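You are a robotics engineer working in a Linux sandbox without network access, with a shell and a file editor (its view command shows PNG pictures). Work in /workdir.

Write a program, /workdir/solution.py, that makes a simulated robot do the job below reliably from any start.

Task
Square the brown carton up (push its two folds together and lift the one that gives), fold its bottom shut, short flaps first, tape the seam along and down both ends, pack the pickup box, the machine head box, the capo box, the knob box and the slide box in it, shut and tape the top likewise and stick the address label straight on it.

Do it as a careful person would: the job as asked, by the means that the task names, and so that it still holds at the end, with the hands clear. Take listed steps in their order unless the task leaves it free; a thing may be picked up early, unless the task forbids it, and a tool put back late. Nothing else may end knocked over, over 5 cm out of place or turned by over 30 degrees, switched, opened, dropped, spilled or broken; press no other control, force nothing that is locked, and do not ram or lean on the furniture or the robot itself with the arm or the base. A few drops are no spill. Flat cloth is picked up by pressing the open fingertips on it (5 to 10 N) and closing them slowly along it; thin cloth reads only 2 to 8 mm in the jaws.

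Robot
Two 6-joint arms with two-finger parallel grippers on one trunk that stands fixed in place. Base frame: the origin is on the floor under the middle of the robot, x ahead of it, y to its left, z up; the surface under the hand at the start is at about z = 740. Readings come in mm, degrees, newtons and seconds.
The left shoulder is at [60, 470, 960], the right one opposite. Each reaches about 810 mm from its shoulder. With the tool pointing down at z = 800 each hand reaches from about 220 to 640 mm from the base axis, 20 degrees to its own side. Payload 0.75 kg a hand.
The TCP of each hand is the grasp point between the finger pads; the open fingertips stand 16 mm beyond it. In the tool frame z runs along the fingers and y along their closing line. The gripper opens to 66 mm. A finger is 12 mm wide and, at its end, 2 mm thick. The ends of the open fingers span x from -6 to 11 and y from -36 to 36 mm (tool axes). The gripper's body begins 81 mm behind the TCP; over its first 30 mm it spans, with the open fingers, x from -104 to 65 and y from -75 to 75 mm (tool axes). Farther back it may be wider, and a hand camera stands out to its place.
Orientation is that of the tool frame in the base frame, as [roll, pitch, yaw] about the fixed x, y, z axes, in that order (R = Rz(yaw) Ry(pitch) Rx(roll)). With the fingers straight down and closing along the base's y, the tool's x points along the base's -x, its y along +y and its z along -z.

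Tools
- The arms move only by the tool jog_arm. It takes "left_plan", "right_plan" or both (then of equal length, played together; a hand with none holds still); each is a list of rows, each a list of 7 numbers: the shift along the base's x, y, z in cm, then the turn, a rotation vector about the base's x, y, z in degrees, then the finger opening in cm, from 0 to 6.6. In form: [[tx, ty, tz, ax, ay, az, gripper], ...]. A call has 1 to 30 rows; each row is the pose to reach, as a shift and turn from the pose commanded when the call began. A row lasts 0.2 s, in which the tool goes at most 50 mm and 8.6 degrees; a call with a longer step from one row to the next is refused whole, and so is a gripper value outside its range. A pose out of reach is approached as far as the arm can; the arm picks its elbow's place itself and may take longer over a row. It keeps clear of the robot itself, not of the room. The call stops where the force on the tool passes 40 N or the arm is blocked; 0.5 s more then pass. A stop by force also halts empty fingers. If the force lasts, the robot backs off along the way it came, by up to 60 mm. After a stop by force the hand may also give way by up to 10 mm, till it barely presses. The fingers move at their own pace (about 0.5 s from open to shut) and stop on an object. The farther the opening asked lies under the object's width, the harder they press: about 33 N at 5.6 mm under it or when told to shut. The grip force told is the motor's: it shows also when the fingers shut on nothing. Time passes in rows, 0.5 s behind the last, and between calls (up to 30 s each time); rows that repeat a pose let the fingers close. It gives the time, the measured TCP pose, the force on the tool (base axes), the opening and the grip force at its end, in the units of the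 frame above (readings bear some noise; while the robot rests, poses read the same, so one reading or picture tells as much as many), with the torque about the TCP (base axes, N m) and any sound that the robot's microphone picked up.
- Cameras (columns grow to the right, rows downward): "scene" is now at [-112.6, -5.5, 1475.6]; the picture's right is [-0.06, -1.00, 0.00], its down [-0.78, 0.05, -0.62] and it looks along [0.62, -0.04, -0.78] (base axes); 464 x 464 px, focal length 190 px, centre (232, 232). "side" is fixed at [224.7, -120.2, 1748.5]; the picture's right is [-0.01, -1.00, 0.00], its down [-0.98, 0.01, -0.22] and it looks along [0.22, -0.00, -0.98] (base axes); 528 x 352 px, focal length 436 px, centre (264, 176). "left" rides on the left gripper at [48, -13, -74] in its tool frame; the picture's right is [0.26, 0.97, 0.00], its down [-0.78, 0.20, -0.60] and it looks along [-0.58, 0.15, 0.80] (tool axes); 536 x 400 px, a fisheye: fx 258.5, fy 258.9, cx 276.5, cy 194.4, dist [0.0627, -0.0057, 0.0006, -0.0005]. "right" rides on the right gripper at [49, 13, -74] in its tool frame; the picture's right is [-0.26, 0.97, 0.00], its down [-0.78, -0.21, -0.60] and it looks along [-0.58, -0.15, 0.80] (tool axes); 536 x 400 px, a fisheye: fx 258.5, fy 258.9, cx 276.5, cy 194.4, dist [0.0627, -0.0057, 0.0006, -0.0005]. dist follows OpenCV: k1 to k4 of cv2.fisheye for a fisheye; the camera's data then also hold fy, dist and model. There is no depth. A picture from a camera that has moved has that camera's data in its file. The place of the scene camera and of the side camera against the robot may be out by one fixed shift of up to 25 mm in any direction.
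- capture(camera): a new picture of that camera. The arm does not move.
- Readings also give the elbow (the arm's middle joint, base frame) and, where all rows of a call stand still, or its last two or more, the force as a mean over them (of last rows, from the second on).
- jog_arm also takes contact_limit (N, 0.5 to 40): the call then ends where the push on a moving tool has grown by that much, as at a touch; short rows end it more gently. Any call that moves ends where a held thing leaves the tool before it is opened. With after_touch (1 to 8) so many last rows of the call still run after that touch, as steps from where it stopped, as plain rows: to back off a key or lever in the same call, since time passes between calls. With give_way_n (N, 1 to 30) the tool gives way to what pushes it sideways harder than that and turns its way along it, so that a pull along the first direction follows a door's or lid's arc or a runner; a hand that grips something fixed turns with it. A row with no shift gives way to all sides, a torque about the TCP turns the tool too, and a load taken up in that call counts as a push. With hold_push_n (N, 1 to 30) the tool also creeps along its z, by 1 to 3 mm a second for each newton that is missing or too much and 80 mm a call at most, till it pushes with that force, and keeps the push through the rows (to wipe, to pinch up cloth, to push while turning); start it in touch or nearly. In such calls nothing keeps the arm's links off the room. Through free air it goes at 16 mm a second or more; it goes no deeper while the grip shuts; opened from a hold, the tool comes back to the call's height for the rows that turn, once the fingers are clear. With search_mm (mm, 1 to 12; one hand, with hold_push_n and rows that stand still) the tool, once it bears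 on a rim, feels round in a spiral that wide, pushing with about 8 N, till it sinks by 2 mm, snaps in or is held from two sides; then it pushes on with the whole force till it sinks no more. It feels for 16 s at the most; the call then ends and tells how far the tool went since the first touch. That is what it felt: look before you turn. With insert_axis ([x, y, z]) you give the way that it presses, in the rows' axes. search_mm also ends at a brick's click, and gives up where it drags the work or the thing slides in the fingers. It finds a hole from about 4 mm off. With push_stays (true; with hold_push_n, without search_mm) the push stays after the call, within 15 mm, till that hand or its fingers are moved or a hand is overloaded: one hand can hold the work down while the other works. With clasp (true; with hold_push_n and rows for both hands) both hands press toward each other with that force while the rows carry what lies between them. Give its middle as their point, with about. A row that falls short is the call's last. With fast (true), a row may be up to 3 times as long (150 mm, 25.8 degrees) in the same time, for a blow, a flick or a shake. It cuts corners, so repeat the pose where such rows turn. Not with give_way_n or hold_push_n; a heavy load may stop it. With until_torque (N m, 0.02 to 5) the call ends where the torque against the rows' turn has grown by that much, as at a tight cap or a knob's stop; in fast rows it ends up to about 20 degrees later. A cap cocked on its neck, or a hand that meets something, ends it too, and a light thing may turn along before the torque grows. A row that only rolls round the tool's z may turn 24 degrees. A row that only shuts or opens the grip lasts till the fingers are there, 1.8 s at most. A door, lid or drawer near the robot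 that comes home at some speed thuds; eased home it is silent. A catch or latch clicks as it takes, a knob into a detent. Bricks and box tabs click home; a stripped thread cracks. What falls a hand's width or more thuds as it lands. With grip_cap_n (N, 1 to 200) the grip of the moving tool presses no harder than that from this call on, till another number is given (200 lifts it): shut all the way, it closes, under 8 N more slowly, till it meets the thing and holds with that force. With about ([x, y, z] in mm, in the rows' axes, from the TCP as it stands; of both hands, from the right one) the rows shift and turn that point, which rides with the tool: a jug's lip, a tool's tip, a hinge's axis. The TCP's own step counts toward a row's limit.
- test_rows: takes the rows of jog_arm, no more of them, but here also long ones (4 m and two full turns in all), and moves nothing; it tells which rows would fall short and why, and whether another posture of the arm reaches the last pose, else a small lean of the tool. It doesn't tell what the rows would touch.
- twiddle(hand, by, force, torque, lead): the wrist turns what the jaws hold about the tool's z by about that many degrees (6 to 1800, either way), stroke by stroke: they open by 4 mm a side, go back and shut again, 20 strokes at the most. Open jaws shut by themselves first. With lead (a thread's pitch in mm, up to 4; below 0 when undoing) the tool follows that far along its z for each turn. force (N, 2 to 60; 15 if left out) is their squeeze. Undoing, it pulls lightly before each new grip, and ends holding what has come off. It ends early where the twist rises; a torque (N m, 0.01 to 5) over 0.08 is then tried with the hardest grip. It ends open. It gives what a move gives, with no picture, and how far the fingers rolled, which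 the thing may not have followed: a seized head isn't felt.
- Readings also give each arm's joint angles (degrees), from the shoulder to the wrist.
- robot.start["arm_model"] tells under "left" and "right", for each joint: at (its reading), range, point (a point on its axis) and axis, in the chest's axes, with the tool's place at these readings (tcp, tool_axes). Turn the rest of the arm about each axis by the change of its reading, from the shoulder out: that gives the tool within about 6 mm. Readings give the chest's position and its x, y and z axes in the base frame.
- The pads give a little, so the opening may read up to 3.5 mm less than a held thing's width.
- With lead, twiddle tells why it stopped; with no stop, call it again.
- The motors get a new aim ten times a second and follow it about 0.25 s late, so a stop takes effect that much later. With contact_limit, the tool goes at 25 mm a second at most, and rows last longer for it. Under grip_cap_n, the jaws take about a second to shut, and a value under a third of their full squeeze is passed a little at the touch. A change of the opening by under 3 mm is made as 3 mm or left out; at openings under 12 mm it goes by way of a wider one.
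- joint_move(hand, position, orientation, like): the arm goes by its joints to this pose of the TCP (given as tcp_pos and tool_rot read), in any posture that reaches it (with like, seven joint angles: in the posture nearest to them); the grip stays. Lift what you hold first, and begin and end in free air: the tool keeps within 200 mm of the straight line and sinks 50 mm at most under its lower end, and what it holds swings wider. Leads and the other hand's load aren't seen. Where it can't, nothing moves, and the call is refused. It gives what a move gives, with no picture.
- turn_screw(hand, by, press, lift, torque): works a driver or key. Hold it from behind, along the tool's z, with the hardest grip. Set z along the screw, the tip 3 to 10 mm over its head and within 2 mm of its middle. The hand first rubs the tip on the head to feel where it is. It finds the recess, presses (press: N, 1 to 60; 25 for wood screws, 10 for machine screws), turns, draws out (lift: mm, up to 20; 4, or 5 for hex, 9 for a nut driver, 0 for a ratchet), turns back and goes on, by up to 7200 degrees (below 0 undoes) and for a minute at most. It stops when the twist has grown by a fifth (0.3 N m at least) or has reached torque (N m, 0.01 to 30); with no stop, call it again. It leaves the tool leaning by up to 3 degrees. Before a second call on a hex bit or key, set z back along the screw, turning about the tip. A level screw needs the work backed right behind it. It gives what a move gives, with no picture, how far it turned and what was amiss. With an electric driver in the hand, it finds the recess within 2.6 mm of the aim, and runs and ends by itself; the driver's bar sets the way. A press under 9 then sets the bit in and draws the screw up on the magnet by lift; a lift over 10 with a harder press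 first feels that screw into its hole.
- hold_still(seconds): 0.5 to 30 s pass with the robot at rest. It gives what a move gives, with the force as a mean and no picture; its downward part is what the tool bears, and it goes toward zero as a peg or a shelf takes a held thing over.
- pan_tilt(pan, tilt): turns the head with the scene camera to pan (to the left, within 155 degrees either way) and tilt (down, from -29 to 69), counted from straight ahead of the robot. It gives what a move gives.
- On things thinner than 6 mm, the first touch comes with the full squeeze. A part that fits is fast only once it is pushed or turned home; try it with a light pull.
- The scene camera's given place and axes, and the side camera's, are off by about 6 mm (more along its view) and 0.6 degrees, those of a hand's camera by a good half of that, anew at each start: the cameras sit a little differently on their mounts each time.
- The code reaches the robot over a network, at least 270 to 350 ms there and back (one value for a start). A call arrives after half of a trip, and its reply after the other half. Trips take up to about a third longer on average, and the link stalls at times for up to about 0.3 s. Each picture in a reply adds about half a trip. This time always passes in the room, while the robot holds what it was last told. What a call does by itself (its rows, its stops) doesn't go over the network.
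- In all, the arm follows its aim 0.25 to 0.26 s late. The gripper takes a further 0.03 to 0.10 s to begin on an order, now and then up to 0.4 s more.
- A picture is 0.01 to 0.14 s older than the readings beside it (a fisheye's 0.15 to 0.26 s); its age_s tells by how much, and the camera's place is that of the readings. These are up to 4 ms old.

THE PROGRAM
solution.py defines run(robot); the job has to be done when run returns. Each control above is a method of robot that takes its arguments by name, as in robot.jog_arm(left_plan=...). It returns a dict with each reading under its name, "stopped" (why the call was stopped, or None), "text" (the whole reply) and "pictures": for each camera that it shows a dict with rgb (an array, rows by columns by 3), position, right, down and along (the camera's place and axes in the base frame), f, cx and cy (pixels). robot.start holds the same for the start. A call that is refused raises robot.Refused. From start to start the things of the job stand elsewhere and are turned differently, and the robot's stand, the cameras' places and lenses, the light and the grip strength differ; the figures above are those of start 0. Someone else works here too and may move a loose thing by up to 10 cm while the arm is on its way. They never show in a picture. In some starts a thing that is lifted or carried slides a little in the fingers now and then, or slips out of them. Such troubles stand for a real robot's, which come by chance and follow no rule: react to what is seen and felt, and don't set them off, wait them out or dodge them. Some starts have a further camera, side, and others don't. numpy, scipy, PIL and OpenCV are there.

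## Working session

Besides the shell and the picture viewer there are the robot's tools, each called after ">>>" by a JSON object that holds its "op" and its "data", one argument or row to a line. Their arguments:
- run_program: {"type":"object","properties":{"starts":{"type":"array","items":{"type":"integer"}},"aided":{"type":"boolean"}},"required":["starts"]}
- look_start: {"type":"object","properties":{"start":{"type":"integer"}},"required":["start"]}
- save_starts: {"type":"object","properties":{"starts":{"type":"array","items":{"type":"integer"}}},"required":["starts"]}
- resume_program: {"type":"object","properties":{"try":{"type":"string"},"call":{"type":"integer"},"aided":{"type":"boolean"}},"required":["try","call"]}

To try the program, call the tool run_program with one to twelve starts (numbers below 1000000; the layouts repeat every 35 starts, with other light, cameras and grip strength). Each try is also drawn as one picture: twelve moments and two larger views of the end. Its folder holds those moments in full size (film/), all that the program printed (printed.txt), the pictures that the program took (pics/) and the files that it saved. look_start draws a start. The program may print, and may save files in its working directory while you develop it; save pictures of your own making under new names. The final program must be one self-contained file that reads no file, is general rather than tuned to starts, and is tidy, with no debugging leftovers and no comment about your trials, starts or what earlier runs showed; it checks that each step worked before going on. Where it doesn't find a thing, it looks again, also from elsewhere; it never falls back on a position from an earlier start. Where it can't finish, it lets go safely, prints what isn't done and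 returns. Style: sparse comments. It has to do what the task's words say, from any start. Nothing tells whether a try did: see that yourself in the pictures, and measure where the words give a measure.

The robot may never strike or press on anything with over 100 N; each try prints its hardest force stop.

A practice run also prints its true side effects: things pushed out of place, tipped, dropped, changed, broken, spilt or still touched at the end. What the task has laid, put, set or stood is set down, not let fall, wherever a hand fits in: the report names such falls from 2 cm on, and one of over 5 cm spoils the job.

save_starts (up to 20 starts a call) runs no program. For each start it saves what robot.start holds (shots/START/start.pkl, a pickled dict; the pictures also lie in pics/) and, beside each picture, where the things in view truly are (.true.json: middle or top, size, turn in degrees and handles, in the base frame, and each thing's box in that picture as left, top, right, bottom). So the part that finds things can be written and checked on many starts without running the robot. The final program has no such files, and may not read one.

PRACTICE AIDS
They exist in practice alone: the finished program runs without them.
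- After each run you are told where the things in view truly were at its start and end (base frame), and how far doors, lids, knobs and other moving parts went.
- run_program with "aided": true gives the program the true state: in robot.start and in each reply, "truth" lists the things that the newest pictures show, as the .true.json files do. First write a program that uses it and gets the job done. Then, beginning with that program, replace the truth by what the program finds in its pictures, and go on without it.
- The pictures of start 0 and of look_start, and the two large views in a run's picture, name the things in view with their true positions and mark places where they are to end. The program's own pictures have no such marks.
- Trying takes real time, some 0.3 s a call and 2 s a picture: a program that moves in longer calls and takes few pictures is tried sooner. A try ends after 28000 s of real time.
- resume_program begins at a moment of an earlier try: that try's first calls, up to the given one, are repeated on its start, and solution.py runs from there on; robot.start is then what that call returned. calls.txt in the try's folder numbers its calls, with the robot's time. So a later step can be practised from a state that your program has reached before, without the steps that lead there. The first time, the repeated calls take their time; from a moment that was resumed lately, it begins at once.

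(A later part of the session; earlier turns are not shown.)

```bash
cd /workdir; cat dev/job.py | sed -n 1,450p
```

```text
# ---------------------------------------------------------------- the job

GUN_BALLS = np.array([(*ROLL, 62), (*ROLLER, 30), (90, -30, 0, 35), (-130, -18, 0, 20)], float)
# How far from its bottom the carton is clasped to turn it: about at its balance, lest it swing between the hands.
BALANCE = 57
ON_SIDE = Pose((0, HIGH / 2 - BALANCE, WIDE + 2))
ALONG_FINGERS = np.array([(0, 0, 16), (0, 0, -60)], float)
STACKS = (("machine head box", "capo box", "knob box"), ("pickup box", "slide box"))


def far_from(places, points, distance):
    return np.all([np.linalg.norm(points - place, axis=1) > distance for place in places], axis=0)


class Job:
    def __init__(self, robot):
        self.rig = Rig(robot)
        self.left, self.right = self.rig.arms
        self.room, self.eyes = self.rig.room, Eyes(self.rig)
        self.hold = self.first_hold = self.gun_home = self.sticker = self.work = self.lying = self.flat = None
        self.packed, self.claims, self.awkward, self.skimming = {}, {}, False, -2.5
        self.barred, self.spoilt = [], []

    @property
    def carton(self):
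        return self.eyes.carton

    @property
    def claimed(self):
        return np.any(list(self.claims.values()), axis=0)

    def steps(self):
        return [("find the things", self.eyes.survey), ("make room", self.make_room), ("square the carton up", self.square),
                ("stand it bottom up", self.upend), ("fold the bottom shut", self.fold_shut), ("tape the bottom", self.tape),
                ("turn it on its side", self.turn_on_side), ("stand it upright", self.upend), ("spread the flaps", self.spread),
                ("pack the boxes", self.pack), ("fold the top shut", self.fold_shut), ("tape the top", self.tape),
                ("stick the label on", self.label)]

    def do(self, step):
        self.retry(lambda _: step() or True, 3, "a move keeps failing")

    def let_go(self):
        """Set down what the hands hold, and take them away."""
        failures = (Trouble, self.rig.robot.Refused)
        with suppress(*failures):
            self.retry(self.return_gun, 2, "the tape gun isn't put back")
        for arm in self.rig.arms:
            with suppress(*failures):
                if arm.load:
                    self.rig.move({arm: arm.aim - EZ * (arm.aim.p[2] - TABLE - 15)}, step=5, contact_limit=10)
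            arm.bear()
            self.rig.fingers(arm, max(30, min(66, arm.width + 20)))
        with suppress(*failures):
            self.draw_back()
            self.eyes.stand_back()

    # -- small means

    def retry(self, action, times, failure):
        """Repeat an action till it tells that its aim is reached."""
        for attempt in range(times):
            try:
                if action(attempt):
                    return
            except Mishap as mishap:
                print("trying again:", mishap)
                log('MISHAP', mishap)
                self.awkward = isinstance(mishap, Awkward)
                self.draw_back()
        raise Trouble(failure)

    def draw_back(self):
        for arm in self.rig.arms:
            back, up = -arm.aim.R[:, 2] * 35, EZ * 65
            for shifts in ((back, back + up), (back + up,), (up,), (back,)):
                way = [arm.aim + shift for shift in shifts]
                if arm.aim.p[2] < 1020 and arm.follow(dense([arm.aim, *way])):
                    with suppress(Mishap):
                        self.rig.move({arm: way}, step=12)
                    break

    def together(self, ways, **options):
        """Both hands through their legs at once, whatever the legs' lengths."""
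        count = max(map(len, ways.values()))
        self.rig.move({arm: [way[min(k, len(way) - 1)] for k in range(count)] for arm, way in ways.items()}, **options)

    def feel(self, poses, push):
        """Go down from some poses till each hand bears with some force on what lies there. Gives the further shifts."""
        idle, shifts = {arm: arm.force[2] for arm in poses}, {arm: np.zeros(3) for arm in poses}
        for _ in range(4 if DRY else 8):
            lacking = {arm: push - (arm.force[2] - idle[arm]) for arm in poses if arm.force[2] - idle[arm] < push - 2}
            if not lacking:
                break
            for arm in lacking:
                shifts[arm] = shifts[arm] - EZ * np.clip(lacking[arm] / 2.5, 2, 4)
            self.rig.move({arm: poses[arm] + shifts[arm] for arm in lacking})
        return shifts

    def bear_on(self, arm, deepest, push):
        """Go on toward a pose in steps, till the hand bears down with some force."""
        for k, pose in enumerate(dense([arm.aim, deepest], 4)[1:]):
            # At first the joints' friction adds to the reading.
            if arm.force[2] < push or k < 2 and np.linalg.norm(arm.force) < push + 6:
                self.rig.move({arm: pose})

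    def heard(self):
        return re.findall(r"rip|snap", " ".join(self.rig.sounds))

    # -- the small boxes

    def outline(self, pose, size, ends=0.0, sides=0.0):
        """Points all over a box's top, with margins."""
        return pose @ np.array([(x * (size[0] / 2 + ends), y * (size[1] / 2 + sides), size[2] / 2 - 8)
                                for x in np.linspace(-1, 1, 5) for y in np.linspace(-1, 1, 4)])

    def spots(self, name, centre, claimed):
        """Free places for a box on the table, the nearest to a point first."""
        size, free = self.eyes.sizes[name], self.eyes.free & ~np.asarray(claimed)
        blocks = [block for other, block in self.room.items() if other not in ("table", "stand", name)]
        fingers = [(box, V(36, self.eyes.sizes[other][1] + 44, 80)) for other, box in self.eyes.boxes.items() if other != name]
        gaps, clear = gauge(blocks), gauge(blocks + fingers)
        inner = ndimage.binary_erosion(free, iterations=5) & ndimage.binary_erosion(self.eyes.top, iterations=8)
        grid = GRID[::3, ::3][inner[::3, ::3]] + EZ * (TABLE + size[2] / 2)
        grid = grid[(clear(dots(grid)) > size[1] / 2) & (grid[:, 0] < 620) & far_from(self.spoilt, grid, 25)]
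        for point in sorted(grid, key=lambda p: np.linalg.norm(p[:2] - centre)):
            for spot in (place(*point, yaw) for yaw in range(0, 360, 30)):
                outline, gripped = self.outline(spot, size, 6, 6), self.outline(spot, size, -20, 20)
                if (charted(free, outline[None]).all() and min(clear(dots(outline)).min(), gaps(dots(gripped)).min()) > 3
                        and self.room.clutter.query(np.vstack([outline, gripped]) - EZ * 15)[0].min() > 18):
                    yield spot

    def reachable(self, arm, tool, name, limit=28, ignore=(), height=85):
        return bool(arm.postures(tool)) and self.rig.rate(arm, [tool + EZ * height, tool], ("table", name, *ignore))[0] < limit

    def pickable(self, name, arm, box=None, limit=28, packing=False):
        """The holds by which an arm can take a box, those with room for the fingers first."""
        box, size = box or self.eyes.boxes[name], self.eyes.sizes[name]
        gaps = self.room.gauge(("table", name))
        rooms = [(gaps(finger_balls(box @ hold, min(66, size[1] + 24))).min(), hold) for hold in box_holds(size, packing)]
        for room, hold in sorted(rooms, key=lambda pair: (pair[0] < 3, pair[0] < 7)):
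            tool = box @ hold
            barred = any(np.linalg.norm(tool @ ALONG_FINGERS - points, axis=1).max() < 7 for points in self.barred)
            if room > -4 and not barred and self.reachable(arm, tool, name, limit):
                yield hold

    def pick(self, name, arm, hold):
        """Grip a box. False where it lies otherwise than was thought."""
        size, box, rig = self.eyes.sizes[name], self.eyes.boxes[name], self.rig
        rig.begin(arm, [[[box @ hold + EZ * 85, box @ hold]]], min(66, size[1] + 24), ("table", name))
        for height, slack in ((32, 25), (0, 7)):
            rig.settle(arm)
            # A hold stays barred if the hand doesn't get there.
            self.barred.append(box @ hold @ ALONG_FINGERS)
            seen = self.eyes.look_at_box(name, arm) or (box if height else None)
            if seen is None or max(seen.gap(box)) > slack or np.any(self.eyes.sizes[name] != size):
                self.draw_back()
                return False
            box = seen
            rig.move({arm: box @ hold + EZ * height}, step=16 if height else 8)
            self.barred.pop()
        if DRY: globals()["HELD"] = size[1]
        if not size[1] - 7 < rig.fingers(arm, 0) < size[1] + 6:
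            rig.fingers(arm, 66)
            raise Mishap(f"the {name} isn't gripped")
        note(self, 'gripped ' + name, arm)
        del self.room[name]
        middle = hold.inv() @ (V(-1, 0, 1)[:, None] * EX * (size[0] - size[1]) / 2)
        arm.bear(0.1, np.column_stack([middle, [size[1] * 0.65] * 3]))
        return True

    def set_down(self, name, arm, hold, goal, ignore=()):
        rig, tool = self.rig, goal() @ hold
        above = 968 - tool.p[2] if ignore else 70
        rig.begin(arm, [[[tool + EZ * above, tool + EZ * 20]]], None, ("table", *BOXES, *ignore))
        rig.settle(arm)
        hold = self.eyes.box_in_hand(name, arm, hold)
        tool = goal(arm) @ hold
        rig.move({arm: [tool + EZ * above, tool + EZ * 22]}, step=12)
        rig.settle(arm)
        note(self, 'over', arm)
        rig.move({arm: tool - EZ * 2}, step=5)
        note(self, 'down', arm)
        if arm.now.p[2] > tool.p[2] + 14:
            raise Mishap(f"the {name} doesn't go down")
        self.eyes.put_box(name, arm.now @ hold.inv())
        arm.bear()
        rig.fingers(arm, min(66, self.eyes.sizes[name][1] + 16))
        with suppress(Mishap):
            rig.move({arm: tool + EZ * above}, step=15)

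    def carry(self, name, arm, hold, goal, ignore=()):
        """Take a box and set it down where goal() tells, or else back where it was. Tells whether it got there."""
        if not self.pick(name, arm, hold):
            return False
        size, origin, tries = self.eyes.sizes[name], self.eyes.boxes[name], 3 if ignore else 1
        for attempt in range(tries + 3):
            try:
                self.rig.move({arm: arm.aim + EZ * max(0, (845 if attempt == 0 else 968) - arm.aim.p[2])}, step=16)
                self.set_down(name, arm, hold, *((goal, ignore) if attempt < tries else (lambda *_: origin,)))
                return attempt < tries
            except Mishap as mishap:
                print("trying again:", mishap)
                log('CARRY', mishap, arm.width)
                if self.rig.fingers(arm, 0) < size[1] - 9:
                    arm.bear()
                    self.eyes.put_box(name, arm.now @ hold.inv())
                    raise Mishap(f"the {name} has slipped out") from None
                self.spoilt += [goal().p] * (attempt == 0 and not ignore)
        raise Trouble(f"the {name} can't be set down")

    def relocate(self, name, centre, suits=None, anywhere=False):
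        """Move a box to a free place on the table with whichever arm can."""
        suits = suits or (lambda spot: any(self.pickable(name, self.left, spot, 16)))
        for arm in self.rig.arms:
            holds = list(islice(self.pickable(name, arm), 6))
            for spot in islice(self.spots(name, centre, not anywhere and self.claimed), 400) if holds else ():
                hold = next((hold for hold in holds if self.reachable(arm, spot @ hold, name, 22)), None)
                if hold and suits(spot):
                    log('relocate', name, arm.name, self.eyes.boxes[name].p, spot.p, spot.yaw)
                    self.eyes.stand_back(self.rig.other(arm))
                    self.carry(name, arm, hold, lambda *_: spot)
                    return True
        return False

    def rakes(self, name):
        """Ways to draw a box nearer, as (cost, arm, direction, plan). Shoving other boxes along costs much."""
        box, size, ignore = self.eyes.boxes[name], self.eyes.sizes[name], ("table", name)
        for swerve, arm in product((0, 30, -30, 55, -55), self.rig.arms):
            out = Rz(swerve) @ unit((box.p - arm.shoulder) * V(1, 1, 0))
            ahead = self.outline(box - out * 55, size)
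            shoves, jams = (self.room.gauge(passed)(dots(ahead)).min() < 0 for passed in (ignore, (*ignore, *BOXES)))
            if not jams and charted(self.eyes.top, ahead[None] - EX * 25).all():
                plans = [plan for plan in rake_plans(arm, box, size, out) if far_from(self.spoilt, plan[1][0].p[None], 14)]
                cost, plan, _ = self.rig.choose(arm, plans, ignore)
                if plan:
                    yield cost + abs(swerve) / 3 + 100 * shoves, arm, out, plan

    def rake(self, name):
        """Draw a box nearer that neither hand can take, or else move one that is in the way of that."""
        rig, boxes, ignore = self.rig, self.eyes.boxes, ("table", name)
        box, way = boxes[name], min(self.rakes(name), key=lambda way: way[0], default=None)
        if way is None:
            return any(self.relocate(other, V(380, 260)) for other in boxes if 0 < boxes[other].gap(box)[0] < 160)
        _, arm, out, plan = way
        log('rake', name, arm.name, round(way[0]), box.p, out, plan[1][0].p)
        self.eyes.stand_back(rig.other(arm))
        rig.begin(arm, [plan], 66, ignore)
        seen = self.eyes.look_at_box(name, arm)
        if seen and seen.gap(box)[0] < 12:
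            self.spoilt.append(plan[1][0].p)
            near, down, pull, leave = rig.begin(arm, [[[pose + (seen.p - box.p) for pose in leg] for leg in plan]], 0, ignore)
            rig.move({arm: near[1]})
            rig.settle(arm)
            rig.move({arm: down + pull + leave}, step=6)
            self.eyes.put_box(name, seen - out * 48)
        return True

    def clear(self, views=None):
        """Bring the boxes off the parts of the table that are claimed, and within the left hand's reach."""
        covered = lambda name: charted(self.claimed, self.outline(self.eyes.boxes[name], self.eyes.sizes[name])[None]).sum()

        def step(attempt):
            self.eyes.look_at_boxes(None if attempt else views)
            far = [name for name in self.eyes.boxes if "flat" in self.claims and not any(self.pickable(name, self.left))]
            names = sorted((name for name in self.eyes.boxes if covered(name) or name in far), key=covered)
            log('in the way', names, [(n, self.eyes.boxes[n].p, round(self.eyes.boxes[n].yaw)) for n in far])
            return not (any(self.relocate(name, V(380, 260)) for name in names)
                        or any(self.relocate(name, V(300, 20), anywhere=True) for name in far)
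                        or any(self.rake(name) for name in far))
        self.retry(step, 24, "the boxes are in the carton's way")

    # -- making room

    def site(self, name, spots, sweep, tasks):
        """Claim the best of some places for a stage of the work. The places come as (cost, pose);
        sweep(pose) gives the points that the carton passes, tasks(pose) what the arms are to do."""
        ignore = ("table", "carton", *BOXES)
        gaps, best = self.room.gauge(ignore + ("stand",)), (np.inf, None, None)
        for cost, spot in sorted(spots, key=lambda pair: pair[0]):
            if cost >= best[0]:
                break
            shapes = [dots(sweep(spot))]
            gap = gaps(shapes[0]).min()
            cost += max(0, 30 - gap) + 5 * max(0, 14 - gap)
            for arm, plans in tasks(spot):
                if cost < best[0]:
                    more, _, path = self.rig.choose(arm, plans, ignore)
                    cost += more
                    shapes += [np.vstack([arm.balls(q) for q in path])] if path else []
            best = min(best, (cost, spot, shapes), key=lambda b: b[0])
        if best[1] is None:
            raise Trouble("there is no room to work on the carton")
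        log('site', name, round(best[0]), best[1].p, round(best[1].yaw), round(gaps(best[2][0]).min()))
        ring = np.array([Rz(a) @ EX for a in range(0, 360, 30)])
        low = [balls[balls[:, 2] - balls[:, 3] < TABLE + 52] for balls in best[2]]
        self.claims[name] = np.any([patch((balls[:, None, :3] + ring * (balls[:, None, 3:] + 20)).reshape(-1, 3))
                                    for balls in low if len(balls)], axis=0)
        return best[1]

    def lay_out(self):
        """Choose where the carton is to stand, to lie on its side and to be opened."""
        left, right, now = self.left, self.right, self.carton.frame

        def standing(spot):
            low, high = spot + EZ * UPRIGHT, spot + EZ * BOTTOM_UP
            yield from ((left, short_flap_plans(rim)) for rim in (low, high))
            yield from ((left, near_flap_plans(low, -18)), (left, span_plans(low)), (left, steady_plans(low)))
            yield from ((right, far_flap_plans(low, -18)), (right, wedge_plans(low)))
            yield from ((arm, spread_plans(arm, low, 0)) for arm in (left, right))
        self.work = self.site("standing", around(WORK, (0, -12), (0, -15, -30), (0, -5)),
                              lambda spot: Carton(spot + EZ * UPRIGHT, True, 90, (0, 0, -30, -30), True).sweep([spot, spot]), standing)

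        shut = Carton(self.work + EZ * BOTTOM_UP, True, 90, [90] * 4)
        upright, turning = self.work + EZ * UPRIGHT, lambda spot: (shut.frame - EZ * BALANCE, spot @ ON_SIDE, 90)
        self.lying = self.site(
            "lying", around(place(452, -170, TABLE, -66), (0, -15, -30), (0, -15, -30, -45, -60), (0, 7, 14)),
            lambda spot: np.vstack([shut.sweep(clasp_way(*turning(spot))),
                                    Carton(spot, floored=True).sweep(swing_way(Carton(spot, floored=True), upright))]),
            lambda spot: [(arm, clasp_plans(arm, *turning(spot))) for arm in (left, right)]
            + [(right, swing_plans(Carton(spot, floored=True), upright))])

        corners = cuboid((408, 264, 0))[0] + EX * WIDE
        moved = lambda spot: np.linalg.norm(spot @ corners - now @ corners, axis=1).mean()
        spots = [place(x, y, TABLE, yaw) for x in range(350, 451, 20) for y in range(-310, 21, 15)
                 for yaw in {np.clip(now.yaw, -100, -76), -104, -96, -88, -76}]
        self.flat = self.site(
            "flat", [(0, now)] + [(4 + moved(spot) / 12, spot) for spot in spots],
            lambda spot: np.vstack([self.carton.sweep([now, spot], spot is not now),
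                                    Carton(spot).sweep(swing_way(Carton(spot), shut.frame))]),
            lambda spot: [(left, stop_plans(spot)), (right, prise_plans(spot, 44)), (left, crease_plans(spot)),
                          (right, swing_plans(Carton(spot, skew=86), shut.frame))]
            + [(left, drag_plans(left, now.toward(spot, 0.5), spot, (-70, -108)))] * int(now.gap(spot)[1] > 5))

    def make_room(self):
        self.eyes.look_at_carton()
        self.lay_out()
        self.clear()

        def step(attempt):
            now = self.find_carton().frame
            gap, twist = now.gap(self.flat)
            if gap < 12 + 3 * attempt and twist < 5 + attempt:
                return True
            self.drag(now, self.flat, twist > 4 + attempt)
        self.retry(step, 7, "the flat carton doesn't slide")

    def drag(self, start, goal, turning):
        rig, ignore = self.rig, ("table", "carton")
        goal = start.toward(goal, min(1, 35 / max(start.gap(goal)[1], 1)))
        plans = {self.left: drag_plans(self.left, start, goal, (-70, -108)), self.right: drag_plans(self.right, start, goal, (190, 150))}
        if not turning or any(rig.choose(arm, plans[arm], ignore)[1] is None for arm in plans):
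            middle = V(WIDE, 0, 0)
            goal = start + (goal @ middle - start @ middle)
            plans = {self.right: drag_plans(self.right, start, goal, [WIDE])}
        legs = {arm: rig.begin(arm, plans[arm], 40, ignore) for arm in plans}
        rig.move({arm: legs[arm][0] for arm in legs}, step=15)
        deeper = self.feel({arm: legs[arm][0][-1] for arm in legs}, 11)
        note(self, 'drag1', *legs)
        rig.move({arm: [pose + deeper[arm] for pose in legs[arm][1]] for arm in legs}, step=8)
        note(self, 'drag2', *legs)
        rig.move({arm: legs[arm][2] for arm in legs}, step=12)
        self.eyes.expect(frame=goal, skew=2)

    # -- squaring up

    def square(self):
        def step(attempt):
            skew = self.find_carton().skew
            if skew > 82 - max(0, attempt - 1):
                return True
            if 5 < skew < 20:
                # Half open, it would tip up whole, so it is pressed flat again.
                self.drag(self.carton.frame, self.flat, False)
            stop = self.set_stop()
            if skew < 20:
                self.prise(stop, attempt)
            self.crease(stop)
        self.retry(step, 12, "the carton doesn't square up")

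    def approach(self, arm, plans, grip):
        """Go to the start of some plans, look at the carton from there and correct the start."""
        self.rig.begin(arm, plans(self.carton), grip, ("table", "carton"))
        self.rig.settle(arm)
        return self.rig.begin(arm, plans(self.eyes.look_at_carton()), grip, ("table", "carton"))

    def skim(self, arm, near, down, ahead, height):
        """Fingers that are pressed along the table jam, so they feel for it and then go at a height over it."""
        self.rig.move({arm: near}, step=12)
        self.rig.settle(arm)
        self.rig.move({arm: down}, step=4)
        clear = EZ * (np.clip(arm.now.p[2] - down.p[2], 0, 11) + height)
        note(self, 'felt', arm)
        self.rig.move({arm: [down + clear, ahead + clear]}, step=4)

    def set_stop(self):
        near, (down, ahead), (upright,), leave = self.approach(self.left, lambda tube: stop_plans(tube.frame), 0)
        ahead = ahead if self.carton.skew < 20 else upright
        self.skim(self.left, near[1], down, ahead, 3)
        self.rig.move({self.left: ahead}, step=4)
        note(self, 'stop', self.left)
        return upright, leave

    def prise(self, stop, attempt):
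        rig, left, right = self.rig, self.left, self.right
        near, touch, lift, swing, leave = self.approach(right, lambda tube: prise_plans(tube.frame, 44 + 4 * (attempt % 4)), 66)
        # The next time, the fingers go higher if they jam now, and lower if they miss the fold.
        height, self.skimming = self.skimming, min(self.skimming + 1.5, 1)
        self.skim(right, near[1], *touch, height)
        self.skimming = max(height - 2, -4.5)
        note(self, 'touch', left, right)
        rig.move({right: lift}, step=4)
        note(self, 'lifted', left, right)
        if (right.now.p - right.aim.p) @ self.carton.frame.R[:, 0] > 30:
            rig.move({right: lift[::-1] + [near[1]]}, step=10)
            raise Mishap("the fold doesn't lift")
        self.together({left: [stop[0]], right: swing}, step=8)
        note(self, 'swung', left, right)
        self.eyes.expect(skew=30)
        rig.move({right: leave + [leave[-1] + EZ * 40]}, step=10)
        if self.eyes.look_at_carton().skew > 5:
            self.skimming = height

    def crease(self, stop):
        rig, left, right = self.rig, self.left, self.right
        near, cradle, (firm,), leave = self.approach(right, lambda tube: cradle_plans(tube.frame, tube.skew), 45)
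        if self.carton.skew < 18:
            raise Mishap("the carton has fallen flat")
        rig.move({right: near[1]}, step=12)
        rig.settle(right)
        rig.move({right: cradle}, step=6)
        note(self, 'arc', left, right)
        self.bear_on(right, firm, 19)
        note(self, 'cradled', left, right)
        rig.move({left: stop[1]}, step=10)
        self.eyes.expect(skew=90)
        near, fold, back = self.approach(left, lambda tube: crease_plans(tube.frame), 0)
        if abs(self.carton.skew - 90) < 12:
            self.bear_on(right, firm + self.carton.frame.R[:, 0] * np.clip(2.5 * (self.carton.skew - 91), -10, 10), 27)
            note(self, 'firm', right)
            with suppress(Mishap):
                rig.move({left: near + fold}, step=8)
            note(self, 'creased', left, right)
            # From wherever it has got to, the hand goes back the way it came, or it would hook the tube.
            rig.move({left: [pose for pose in back if pose.gap(back[-1])[0] <= left.aim.gap(back[-1])[0]]}, step=12)
            self.eyes.expect(skew=85, flaps=(48, 0, 0, 0))
        rig.move({right: leave}, step=5)

    # -- turning it
```

```bash
cd /workdir; cat dev/job.py | sed -n 450,948p
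```

```text
    # -- turning it

    def swings(self, carton, goal):
        """Plans to carry the carton by a flap that keep it clear of what stands near, if there are any."""
        gaps = self.room.gauge(("table", "stand", "carton"))

        def cost(swerve):
            gap = gaps(dots(carton.sweep(swing_way(carton, goal, swerve), 2))).min()
            return np.linalg.norm(swerve) / 6 + 2 * max(0, 20 - gap)
        swerves = sorted(map(np.array, product((0, -30), (0, -35, -70, 35), (0, 20))), key=cost)
        for limit, swerve in product((40, np.inf), swerves):
            plans = swing_plans(carton, goal, swerve)
            if self.rig.choose(self.right, plans, ("carton",), lenient=True)[0] < limit:
                log('swerve', swerve, round(cost(swerve)))
                return plans
        return None

    def swing(self, carton, goal):
        """Carry the carton by a flap till it is as a goal has it. False where the arm can't."""
        rig, arm, plans = self.rig, self.right, self.swings(carton, goal.rim)
        if not plans:
            return False
        back, (pinch,), carry, (down,), leave = rig.begin(arm, plans, 34, ("carton",))
        rig.settle(arm)
        rig.move({arm: pinch}, step=10)
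        if not 0.5 < rig.fingers(arm, 0) < 7 and not DRY:
            rig.fingers(arm, 34)
            rig.move({arm: back})
            raise Mishap("the flap isn't gripped")
        arm.bear(0.1)
        try:
            rig.move({arm: carry}, step=10, swing=4)
            note(self, 'upended', arm)
            rig.move({arm: down - EZ * 2}, step=4)
        finally:
            arm.bear()
            rig.fingers(arm, 34)
            self.eyes.expect(**vars(goal))
        rig.move({arm: leave}, step=12)
        return True

    def upend(self):
        def step(_):
            carton = self.find_carton()
            if carton.standing:
                self.claims.pop("lying" if carton.floored else "flat", None)
                return True
            rim = self.work + EZ * (UPRIGHT if carton.floored else BOTTOM_UP)
            if not self.swing(carton, carton.but(frame=rim, standing=True)):
                raise Awkward("the right arm can't stand the carton up from there")
        self.retry(step, 6, "the carton isn't stood on end")

    def clasp(self, start, end, quarter=0):
        rig = self.rig
        legs = {arm: rig.begin(arm, clasp_plans(arm, start, end, quarter), 0, ("carton",)) for arm in rig.arms}
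        rig.move({arm: legs[arm][0][1] for arm in legs})
        rig.settle(*rig.arms)
        rig.move({arm: legs[arm][1] for arm in legs}, step=3)
        note(self, 'clasp0', *rig.arms)
        # Fingertips that press too hard lodge in the card, so the squeeze is set by how far the arms give.
        inward = {arm: start.R[:, 0] * arm.side for arm in legs}
        more = (13 - sum((arm.aim.p - arm.now.p) @ inward[arm] for arm in legs)) / 2
        squeeze = {arm: Pose(arm.aim.R.T @ inward[arm] * more) for arm in legs}
        for k, size in ((1, 3), (2, 10), (3, 4)):
            rig.move({arm: [pose @ squeeze[arm] for pose in legs[arm][k]] for arm in legs}, step=size, swing=4)
            note(self, f'clasp{k}', *rig.arms)
        rig.move({arm: arm.now for arm in legs}, step=4)
        note(self, 'eased', *rig.arms)
        rig.move({arm: [pose + (arm.aim.p - legs[arm][3][0].p) for pose in legs[arm][4]] for arm in legs}, step=8)
        note(self, 'let go', *rig.arms)

    def find_carton(self):
        """Look at the carton, and set it back if it has got away from where the hands can work on it."""
        for _ in range(3):
            self.eyes.stand_back()
            views = self.eyes.see()
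            carton = self.eyes.look_at_carton(views)
            if self.claims:
                self.clear(views)
            goal = self.work + EZ * (carton.frame.p[2] - TABLE) if carton.standing else self.lying if carton.floored else self.flat
            slack = (8, 3) if self.awkward else (30, 9) if carton.standing else (np.inf, np.inf)
            self.awkward = False
            if np.all(np.less(carton.frame.gap(goal), slack)):
                break
            limp = not carton.floored and carton.flaps[:2].min() < 70
            if carton.skew < 65 and not carton.standing:
                self.drag(carton.frame, goal, carton.frame.gap(goal)[1] > 4)
            elif not (limp and self.swing(carton, carton.but(frame=goal))):
                middle = EZ * (-45 if carton.standing else WIDE)
                self.clasp(carton.frame + middle, goal + middle)
                self.eyes.expect(frame=goal)
        return carton

    def turn_on_side(self):
        def step(_):
            carton = self.find_carton()
            if not carton.standing:
                return True
            self.clasp(carton.frame - EZ * BALANCE, self.lying @ ON_SIDE, 90)
            self.eyes.expect(frame=self.lying, standing=False, flaps=(0, 0, 0, 0), floored=True)
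        self.retry(step, 6, "the carton isn't turned over")

    # -- flaps

    def spread(self):
        rig = self.rig

        def step(_):
            carton = self.find_carton()
            if carton.flaps[2:].max() < -8:
                return True
            legs = {arm: rig.begin(arm, spread_plans(arm, carton.frame, max(angle, -4)), 0, ("carton",))
                    for arm, angle in zip(rig.arms, carton.flaps[:1:-1])}
            rig.settle(*rig.arms)
            for k in range(3):
                rig.move({arm: legs[arm][k] for arm in legs}, step=8)
                note(self, f'spread{k}', *rig.arms)
            self.eyes.expect(flaps=(0, 0, -18, -18))
        self.retry(step, 5, "the flaps don't stay open")

    def fold_shut(self):
        """The carton slides away from a flap that is being folded, so the other hand always bears on it."""
        rig, left, right = self.rig, self.left, self.right

        def step(attempt):
            near, far = self.find_carton().flaps[2:]
            if min(near, far) > 40:
                return True
            wedged = near <= 40 and far < 20
            if wedged:
                self.fold_short((95, 90, 99)[attempt % 3])
            first, second = (left, right) if wedged or near > 40 else (right, left)
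            leave = self.fold_long(first)
            if wedged:
                rig.move({right: right.aim + EZ * max(0, self.carton.frame.p[2] + 112 - right.aim.p[2])}, step=12)
            if self.eyes.look_at_carton().flaps[2 if first is left else 3] < 65:
                raise Mishap("a long flap isn't down")
            rig.move({second: self.fold_long(second)}, step=12)
            rig.move({first: leave}, step=8)
            self.eyes.expect(flaps=(90, 90, 50, 50))
        self.retry(step, 8, "the flaps don't stay folded")

    def fold_short(self, depth):
        rig, left, right, carton = self.rig, self.left, self.right, self.carton
        first = rig.begin(left, short_flap_plans(carton.frame, depth), 66, ("carton",))
        second = rig.begin(right, wedge_plans(carton.frame), 66, ("carton",))
        rig.settle(left, right)
        way = [first[1][1] + EZ * 50] * 2 + first[1][2:] if carton.flaps[0] > 25 else first[0][1:] + first[1]
        self.together({left: way, right: second[0][1:] + second[1]}, step=8)
        note(self, 'short flaps', left, right)
        rig.move({right: second[2]}, step=5)
        note(self, 'wedge', left, right)
        rig.move({left: first[2]}, step=12)
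        self.eyes.expect(flaps=(90, 90, *carton.flaps[2:]))
        rig.begin(left, near_flap_plans(carton.frame, carton.flaps[2]), 66, ("carton",))
        if self.eyes.look_at_carton().flaps[:2].min() < 72:
            raise Mishap("a short flap has sprung up")

    def fold_long(self, arm):
        """Fold a long flap and bear on it. Gives the way off it."""
        k, plans, grip = (2, near_flap_plans, 66) if arm is self.left else (3, far_flap_plans, 0)
        near, fold, leave = self.rig.begin(arm, plans(self.carton.frame, self.carton.flaps[k]), grip, ("carton",))
        self.rig.move({arm: near[1:] + fold}, step=8 if k == 2 else 6)
        note(self, 'near flap' if k == 2 else 'far flap', *self.rig.arms)
        self.eyes.expect(flaps=np.where(np.arange(4) == 5 - k, self.carton.flaps, 90))
        return leave

    # -- taping

    def can_hoist(self, gun, limit):
        return self.rig.choose(self.right, gun_plans(gun), ("gun", "table"), lenient=True)[0] < limit

    def gun_moves(self, gun):
        """How to set right a gun that can't be taken up, the best first: pairs of a goal and the plans for it."""
        flat, rest = place(*gun.p[:2], TABLE + 29, gun.yaw), max(GUN_RESTS, key=lambda rest: rest.R[2] @ gun.R[2])
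        flipped, gaps = rest.R[2, 2] < -0.5, self.room.gauge(("gun", "table"))
        home = place(450, np.clip(gun.p[1], -650, -520), TABLE + 29, 15) if flipped else self.gun_home or place(*flat.p, 10)
        near = place(*flat.p, heading(flat.p - self.right.shoulder) + 15)
        shove = lambda goal, part: (gun.toward(goal, part), shove_plans(gun, gun.toward(goal, part)))
        rolls = [shove(flat, 0.56)] if abs(rest.R[2, 2]) < 0.5 else []
        if home.gap(flat)[0] < 70:
            yield from rolls
        for centre in (home, near):
            spots = (spot for _, spot in sorted(around(centre, (0, 40, -40), (0, 40, -40), (0, -15)), key=lambda pair: pair[0])
                     if gaps(np.column_stack([spot @ GUN_BALLS[:, :3], GUN_BALLS[:, 3]])).min() > 0 and self.can_hoist(spot, 40))
            for spot in islice(spots, 6):
                if flipped:
                    yield spot, flip_plans(gun, spot)
                if max(gun.gap(spot @ rest)) > 12:
                    # The wrist may not turn as far as is needed in one go.
                    yield from (shove(spot @ rest, part) for part in (1, 0.6, 0.3))
            yield from rolls
        for swerve, length in product((0, 30, -30), (90, 45)):
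            out = Rz(swerve) @ unit((gun.p - home.p) * V(1, 1, 0) + EX)
            yield gun - out * length, shove_plans(gun, gun - out * length)
            for arm in self.rig.arms:
                plans = rake_plans(arm, place(*gun @ ROLL, heading(out)), V(107, 107, 42), out, length)
                yield gun - out * length, [[plan[0], sum(plan[1:], [])] for plan in plans]

    def gun_move(self, gun):
        """The first of those moves that an arm can make: (goal, arm, plans)."""
        for (goal, plans), arm in ((move, arm) for move in self.gun_moves(gun) for arm in (self.right, self.left)):
            if self.rig.choose(arm, plans, ("gun",), lenient=True)[0] < 70:
                return goal, arm, plans
        return None

    def ready_gun(self):
        """Look at the gun, and set it right if it has fallen over or lies where it can't be taken up."""
        rig = self.rig
        for _ in range(12):
            gun = self.eyes.find_gun()
            if gun.R[2, 2] > 0.999 and self.can_hoist(gun, 80):
                return gun
            move = self.gun_move(gun)
            if move is None:
                break
            goal, arm, plans = move
            log('SHOVE GUN', arm.name, goal.p, round(goal.yaw), goal.R[2], len(plans))
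            near, way = rig.begin(arm, plans, 58, ("gun",))
            rig.settle(arm)
            rig.move({arm: near[1:]}, step=10)
            rig.fingers(arm, 0)
            with suppress(Mishap):
                rig.move({arm: way}, step=8, swing=4)
            note(self, 'shoved', arm)
            rig.fingers(arm, 52)
            self.eyes.put_gun(goal)
            self.draw_back()
            self.eyes.stand_back(arm)
        raise Trouble("the tape gun can't be set right")

    def fetch_gun(self):
        rig, arm, gun = self.rig, self.right, self.ready_gun()
        plans = inside(gun.inv(), [rig.begin(arm, gun_plans(gun), 55, ("gun", "table"))])
        for slack in (25, 7):
            rig.settle(arm)
            if not self.eyes.look_at_gun() or max(self.eyes.gun.gap(gun)) > slack:
                raise Mishap("the tape gun has moved")
            gun = self.eyes.gun
            near, grip, lift = inside(gun, plans)[0]
            rig.move({arm: near[1] if slack > 10 else grip}, step=10)
        if not 15 < rig.fingers(arm, 0) < 45 and not DRY:
            rig.fingers(arm, 55)
            raise Mishap("the tape gun isn't gripped")
        note(self, 'gun gripped', arm)
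        del self.room["gun"], self.room["gun handle"]
        gun = gun.turned(EZ * (heading(grip[0].R[:, 2]) - gun.yaw), arm.now.p)
        self.first_hold, self.gun_home = gun.inv() @ arm.now, self.gun_home or gun
        self.carry_gun(self.first_hold)
        rig.move({arm: lift}, step=10, swing=4)
        note(self, 'hoisted', arm)

    def carry_gun(self, hold):
        """Take note of how the gun lies in the hand. False where it has turned far from how it was gripped."""
        self.hold = hold
        self.right.bear(0.5, np.column_stack([hold.inv() @ GUN_BALLS[:, :3], GUN_BALLS[:, 3]]))
        return hold.gap(self.first_hold)[1] < 16

    def has_gun(self):
        if self.hold and self.right.width < 10 and not DRY:
            self.eyes.put_gun(place(*(self.right.now @ self.hold.inv()).p[:2], self.gun_home.p[2], self.gun_home.yaw))
            self.right.bear()
            self.hold = None
            self.eyes.stand_back()
        return self.hold is not None

    def return_gun(self, _=0):
        rig, arm = self.rig, self.right
        if self.gun_home is None:
            return True
        if not self.has_gun():
            self.fetch_gun()

        def plans():
            # A gun that hangs askew turns back in the fingers as the table takes it.
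            last = self.hold if self.carry_gun(self.hold) else self.first_hold
            return [[[pose @ self.hold.toward(last, k / 5) for k, pose in enumerate(way[::-1])]] for way in hoists(self.gun_home)]
        rig.begin(arm, plans(), None, ("table",))
        self.hold = self.eyes.gun_in_hand(arm, self.hold)
        down, = rig.begin(arm, plans(), None, ("table",))
        rig.settle(arm)
        try:
            rig.move({arm: down[1:]}, step=10, swing=4)
            self.bear_on(arm, down[-1] - EZ * 7, 2)
        except Mishap:
            if arm.now.gap(down[-1])[0] > 15:
                raise
        note(self, 'gun down', arm)
        arm.bear()
        self.eyes.put_gun(self.gun_home)
        self.hold = self.gun_home = None
        rig.fingers(arm, 55)
        with suppress(Mishap):
            rig.move({arm: arm.aim + EZ * 63})
        return True

    def tape(self):
        def step(attempt):
            if attempt:
                self.fold_shut()
            try:
                self.retry(self.start_tape, 4, "the tape doesn't take")
                self.run_tape()
            except Trouble as trouble:
                print("trying again:", trouble)
                log('MISHAP', trouble)
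                self.draw_back()
            self.retry(self.return_gun, 4, "the tape gun isn't put back")
            self.eyes.stand_back()
            along, down_ends = self.eyes.seam_taped()
            if along and not down_ends and attempt >= 2:
                print("not made sure: the tape down the ends")
            return along and (down_ends or attempt >= 2)
        self.retry(step, 5, "the seam isn't taped")

    def tape_way(self):
        plans = tape_plans(self.carton.frame, self.hold)
        return next((plan for plan in plans if self.rig.rate(self.right, sum(plan, []), ("carton",), lenient=True)[0] < 60), plans[-1])

    def start_tape(self, attempt):
        """With the flaps held down, press the tape's end on the carton's wall and draw it up to the rim."""
        rig, left, right, eyes = self.rig, self.left, self.right, self.eyes
        eyes.stand_back(left)
        if not self.has_gun():
            self.fetch_gun()
        for _ in range(3):
            rig.begin(right, [self.tape_way()], None, ("carton",))
            views, hold = eyes.see(), self.hold
            straight = self.carry_gun(eyes.gun_in_hand(right, hold, views))
            if (not straight or self.hold.gap(self.first_hold)[0] > 14) and attempt != 2:
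                self.return_gun()
                raise Mishap("the tape gun has shifted in the fingers")
            if max(hold.gap(self.hold)) < 4:
                break
        eyes.look_at_carton(views)
        near, press, _ = rig.begin(left, span_plans(self.carton.frame), 66, ("carton",))
        rig.settle(left)
        rig.move({left: near[1:] + press}, step=8)
        note(self, 'span', left)
        eyes.expect(flaps=(90, 90, 90, 90))
        if eyes.look_at_carton().flaps[2:].min() < 75:
            raise Mishap("the long flaps aren't pressed down")
        near, start = self.tape_way()[:2]
        rig.move({right: near[:2]}, step=15)
        rig.settle(right)
        rig.sounds.clear()
        for harder in (0, 8):
            rig.move({right: near[2:] + [pose - self.carton.frame.R[:, 0] * harder for pose in start]}, step=4)
            note(self, 'tape', right, roller=True)
            if "rip" in self.heard() or DRY:
                return True
        rig.move({right: near[1]}, step=8)
        self.draw_back()
        self.return_gun()
        raise Mishap("no tape comes off the roll")

    def run_tape(self):
        """Once the tape sticks, the gun has to go on to where it cuts it."""
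        rig, left, right = self.rig, self.left, self.right

        def roll(poses, step):
            for pose in poses:
                with suppress(Mishap):
                    rig.move({right: pose}, step=step, swing=step / 2)
                note(self, 'tape', right, roller=True)
        first, *rest = self.tape_way()[2:]
        roll(first, 5)
        try:
            rig.move({left: left.aim + EZ * 70}, step=8)
            ahead = np.vstack([right.balls(q) for q in (right.follow(dense(sum(rest, [right.aim]))) or [right.q])[::3]])
            rig.begin(left, steady_plans(self.carton.frame), 22, ("carton",), ahead)
            self.eyes.look_at_carton()
            _, touch, (firm,), _ = rig.begin(left, steady_plans(self.carton.frame), 22, ("carton",), ahead)
            rig.move({left: touch}, step=6)
            self.bear_on(left, firm, 12)
            note(self, 'steady', left)
        except Mishap as mishap:
            print("going on with the carton not held:", mishap)
            self.eyes.stand_back(left)
        second, wall, off = self.tape_way()[3:]
        roll(second + wall[:1], 5)
        # Tape comes off only under some force, which shows in how far the arm gives.
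        inward, roller = self.carton.frame.R[:, 0], self.hold.inv() @ ROLLER
        lacking = np.clip(13.5 - (right.aim @ roller - right.now @ roller) @ inward, 0, 8)
        for harder in (0, 7, 14):
            down = [pose + inward * (lacking + harder) for pose in wall]
            roll(down[1::-1] if harder else down[:1], 5)
            rig.sounds.clear()
            roll(down[1:], 5)
            if self.heard()[:1] == ["rip"] or DRY:
                break
        roll(off, 6)
        rig.move({left: left.aim + EZ * 78}, step=10)
        self.eyes.stand_back(left)

    # -- packing

    def pack(self):
        self.claims.clear()
        for name in BOXES:
            self.retry(lambda _: self.eyes.box_in_carton(name) or self.pack_box(name), 8, f"the {name} isn't packed")
            self.packed[name] = self.eyes.boxes.pop(name)
            del self.room[name]

    def pack_box(self, name):
        eyes, arm = self.eyes, self.right
        eyes.look_at_boxes()
        size, side = eyes.sizes[name], int(name in STACKS[1])
        floor = sum(eyes.sizes[other][2] for other in STACKS[side] if other in self.packed)

        def goal(watcher=None):
            if watcher:
                eyes.look_at_carton()
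            return self.carton.frame @ place((2 * side - 1) * (40 + min(16, size[0] / 2 - 18)), 0,
                                             6 - HIGH + floor + size[2] / 2, end + 180 * (1 - side))

        for hold in self.pickable(name, arm, packing=True):
            end = 0 if hold.p[0] < 0 else 180
            if self.reachable(arm, goal() @ hold, name, ignore=("carton",), height=180):
                self.eyes.stand_back(self.left)
                return self.carry(name, arm, hold, goal, ("carton",))
        # The left hand brings it, or else a box that is in the way, to where the right hand can take it.
        centre = V(295, 5)
        others = sorted(set(eyes.boxes) - {name}, key=lambda other: np.linalg.norm(eyes.boxes[other].p[:2] - centre))
        hand_over = lambda limit: self.relocate(
            name, centre, suits=lambda spot: spot.p[1] < 90 and any(self.pickable(name, arm, spot, limit, True)))
        if not (hand_over(12) or any(self.relocate(other, V(380, 300)) for other in others
                                     if np.linalg.norm(eyes.boxes[other].p[:2] - centre) < 140)
                or hand_over(24) or not any(self.pickable(name, self.left)) and self.rake(name)):
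            raise Trouble(f"the {name} is out of reach")

    # -- the label

    def label(self):
        self.retry(self.peel, 5, "the label isn't taken")
        self.retry(self.lay, 3, "the label isn't laid on")
        self.retry(self.smooth, 3, "the label isn't pressed down")

    def plan_label(self, label):
        """Which hand is to take the label and how, and where the carton must stand for that."""
        rig, ways = self.rig, []
        for cost, work in sorted(around(self.work, (0, 35), (0, -45, -75), (0, -15)), key=lambda pair: pair[0]):
            self.room["carton"] = Carton(work + EZ * UPRIGHT, True, 90, [90] * 4, True).block()
            for arm in rig.arms:
                spot = label_spot(work + EZ * UPRIGHT, arm)
                base = cost - 3 * arm.side + rig.choose(rig.other(arm), dab_plans(spot, (52, -50)), ("carton",))[0]
                ways += [(base + hold.gap(label_holds()[0])[0] + rig.choose(arm, [peel_plan(label, hold)], ("feeder",))[0]
                          + rig.choose(arm, [lay_plan(spot, hold)], ("carton",))[0], work, arm, hold) for hold in label_holds()]
            if min(way[0] for way in ways) < cost + 40:
                break
        self.eyes.expect()
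        return min(ways, key=lambda way: way[0])[1:]

    def peel(self, attempt):
        rig, eyes = self.rig, self.eyes
        self.work, *self.sticker = self.plan_label(eyes.look_at_label())
        arm, hold = self.sticker
        self.find_carton()
        label = eyes.look_at_label()
        rig.begin(arm, [peel_plan(label, hold)], 30, ("feeder",))
        rig.settle(arm)
        near, pinch, peel = rig.begin(arm, [peel_plan(eyes.look_at_label(), hold)], 30, ("feeder",))
        rig.move({arm: near[1]}, step=10)
        rig.settle(arm)
        rig.move({arm: pinch[0] + eyes.label.R[:, 0] * 2 * attempt}, step=8)
        rig.fingers(arm, 0)
        rig.move({arm: peel}, step=6)
        return not eyes.label_on_feeder()

    def lay(self, _):
        rig, (arm, hold) = self.rig, self.sticker
        other = rig.other(arm)
        rig.begin(arm, [lay_plan(label_spot(self.carton.frame, arm), hold)], None, ("carton",))
        self.eyes.look_at_carton()
        near, lay, leave = lay_plan(label_spot(self.carton.frame, arm), hold)
        rig.move({arm: near[1]})
        rig.settle(arm)
        rig.move({arm: lay}, step=6)
        note(self, 'laid', arm)
        near, dabs, _ = rig.begin(other, dab_plans(label_spot(self.carton.frame, arm), (46, 30, 14, 0)), 0, ("carton",))
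        rig.move({other: near[1]})
        rig.settle(other)
        with suppress(Mishap):
            rig.move({other: dabs}, step=7)
        rig.fingers(arm, 14)
        rig.move({arm: leave}, step=5)
        rig.move({other: other.aim + EZ * 25})
        return True

    def smooth(self, attempt):
        rig, arm = self.rig, self.sticker[0]
        other = rig.other(arm)
        self.eyes.stand_back(*[arm, other][:attempt + 1])
        self.eyes.look_at_carton()
        spot = label_spot(self.carton.frame, arm) + EZ * 2 * attempt
        near, dabs, leave = rig.begin(other, dab_plans(spot, (-7, -17, -28, -39, -50, 7, 22, 38, 52)), 0, ("carton",))
        rig.move({other: near[1:] + dabs + leave}, step=7)
        self.eyes.stand_back()
        return self.eyes.label_on_carton(label_spot(self.carton.frame, arm))
```

```bash
cd /workdir; sed -i 's/ns\[:12\]/ns[:60]/' /tmp/t.py; python3 /tmp/t.py 1036 2>&1 | tail -20
```

```text
    alt 0 -0.003 0.9 0.9
    alt 1 -0.061 0.87 0.9
[ 376.7 -172.3  842.6] -52.41306347400176 [90.  89.8 71.1 83.8] 0.9186525085937737
[90.  90.  69.5 83.1] 0.8937889113880542
    alt 0 -0.001 0.89 0.88
    alt 1 -0.002 0.88 0.88
[ 377.5 -173.3  842.6] -52.23447994819621 [90.  86.  76.  84.9] 0.8835795320112355
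[90.  86.  76.  85.3] 0.8816277267627773
```

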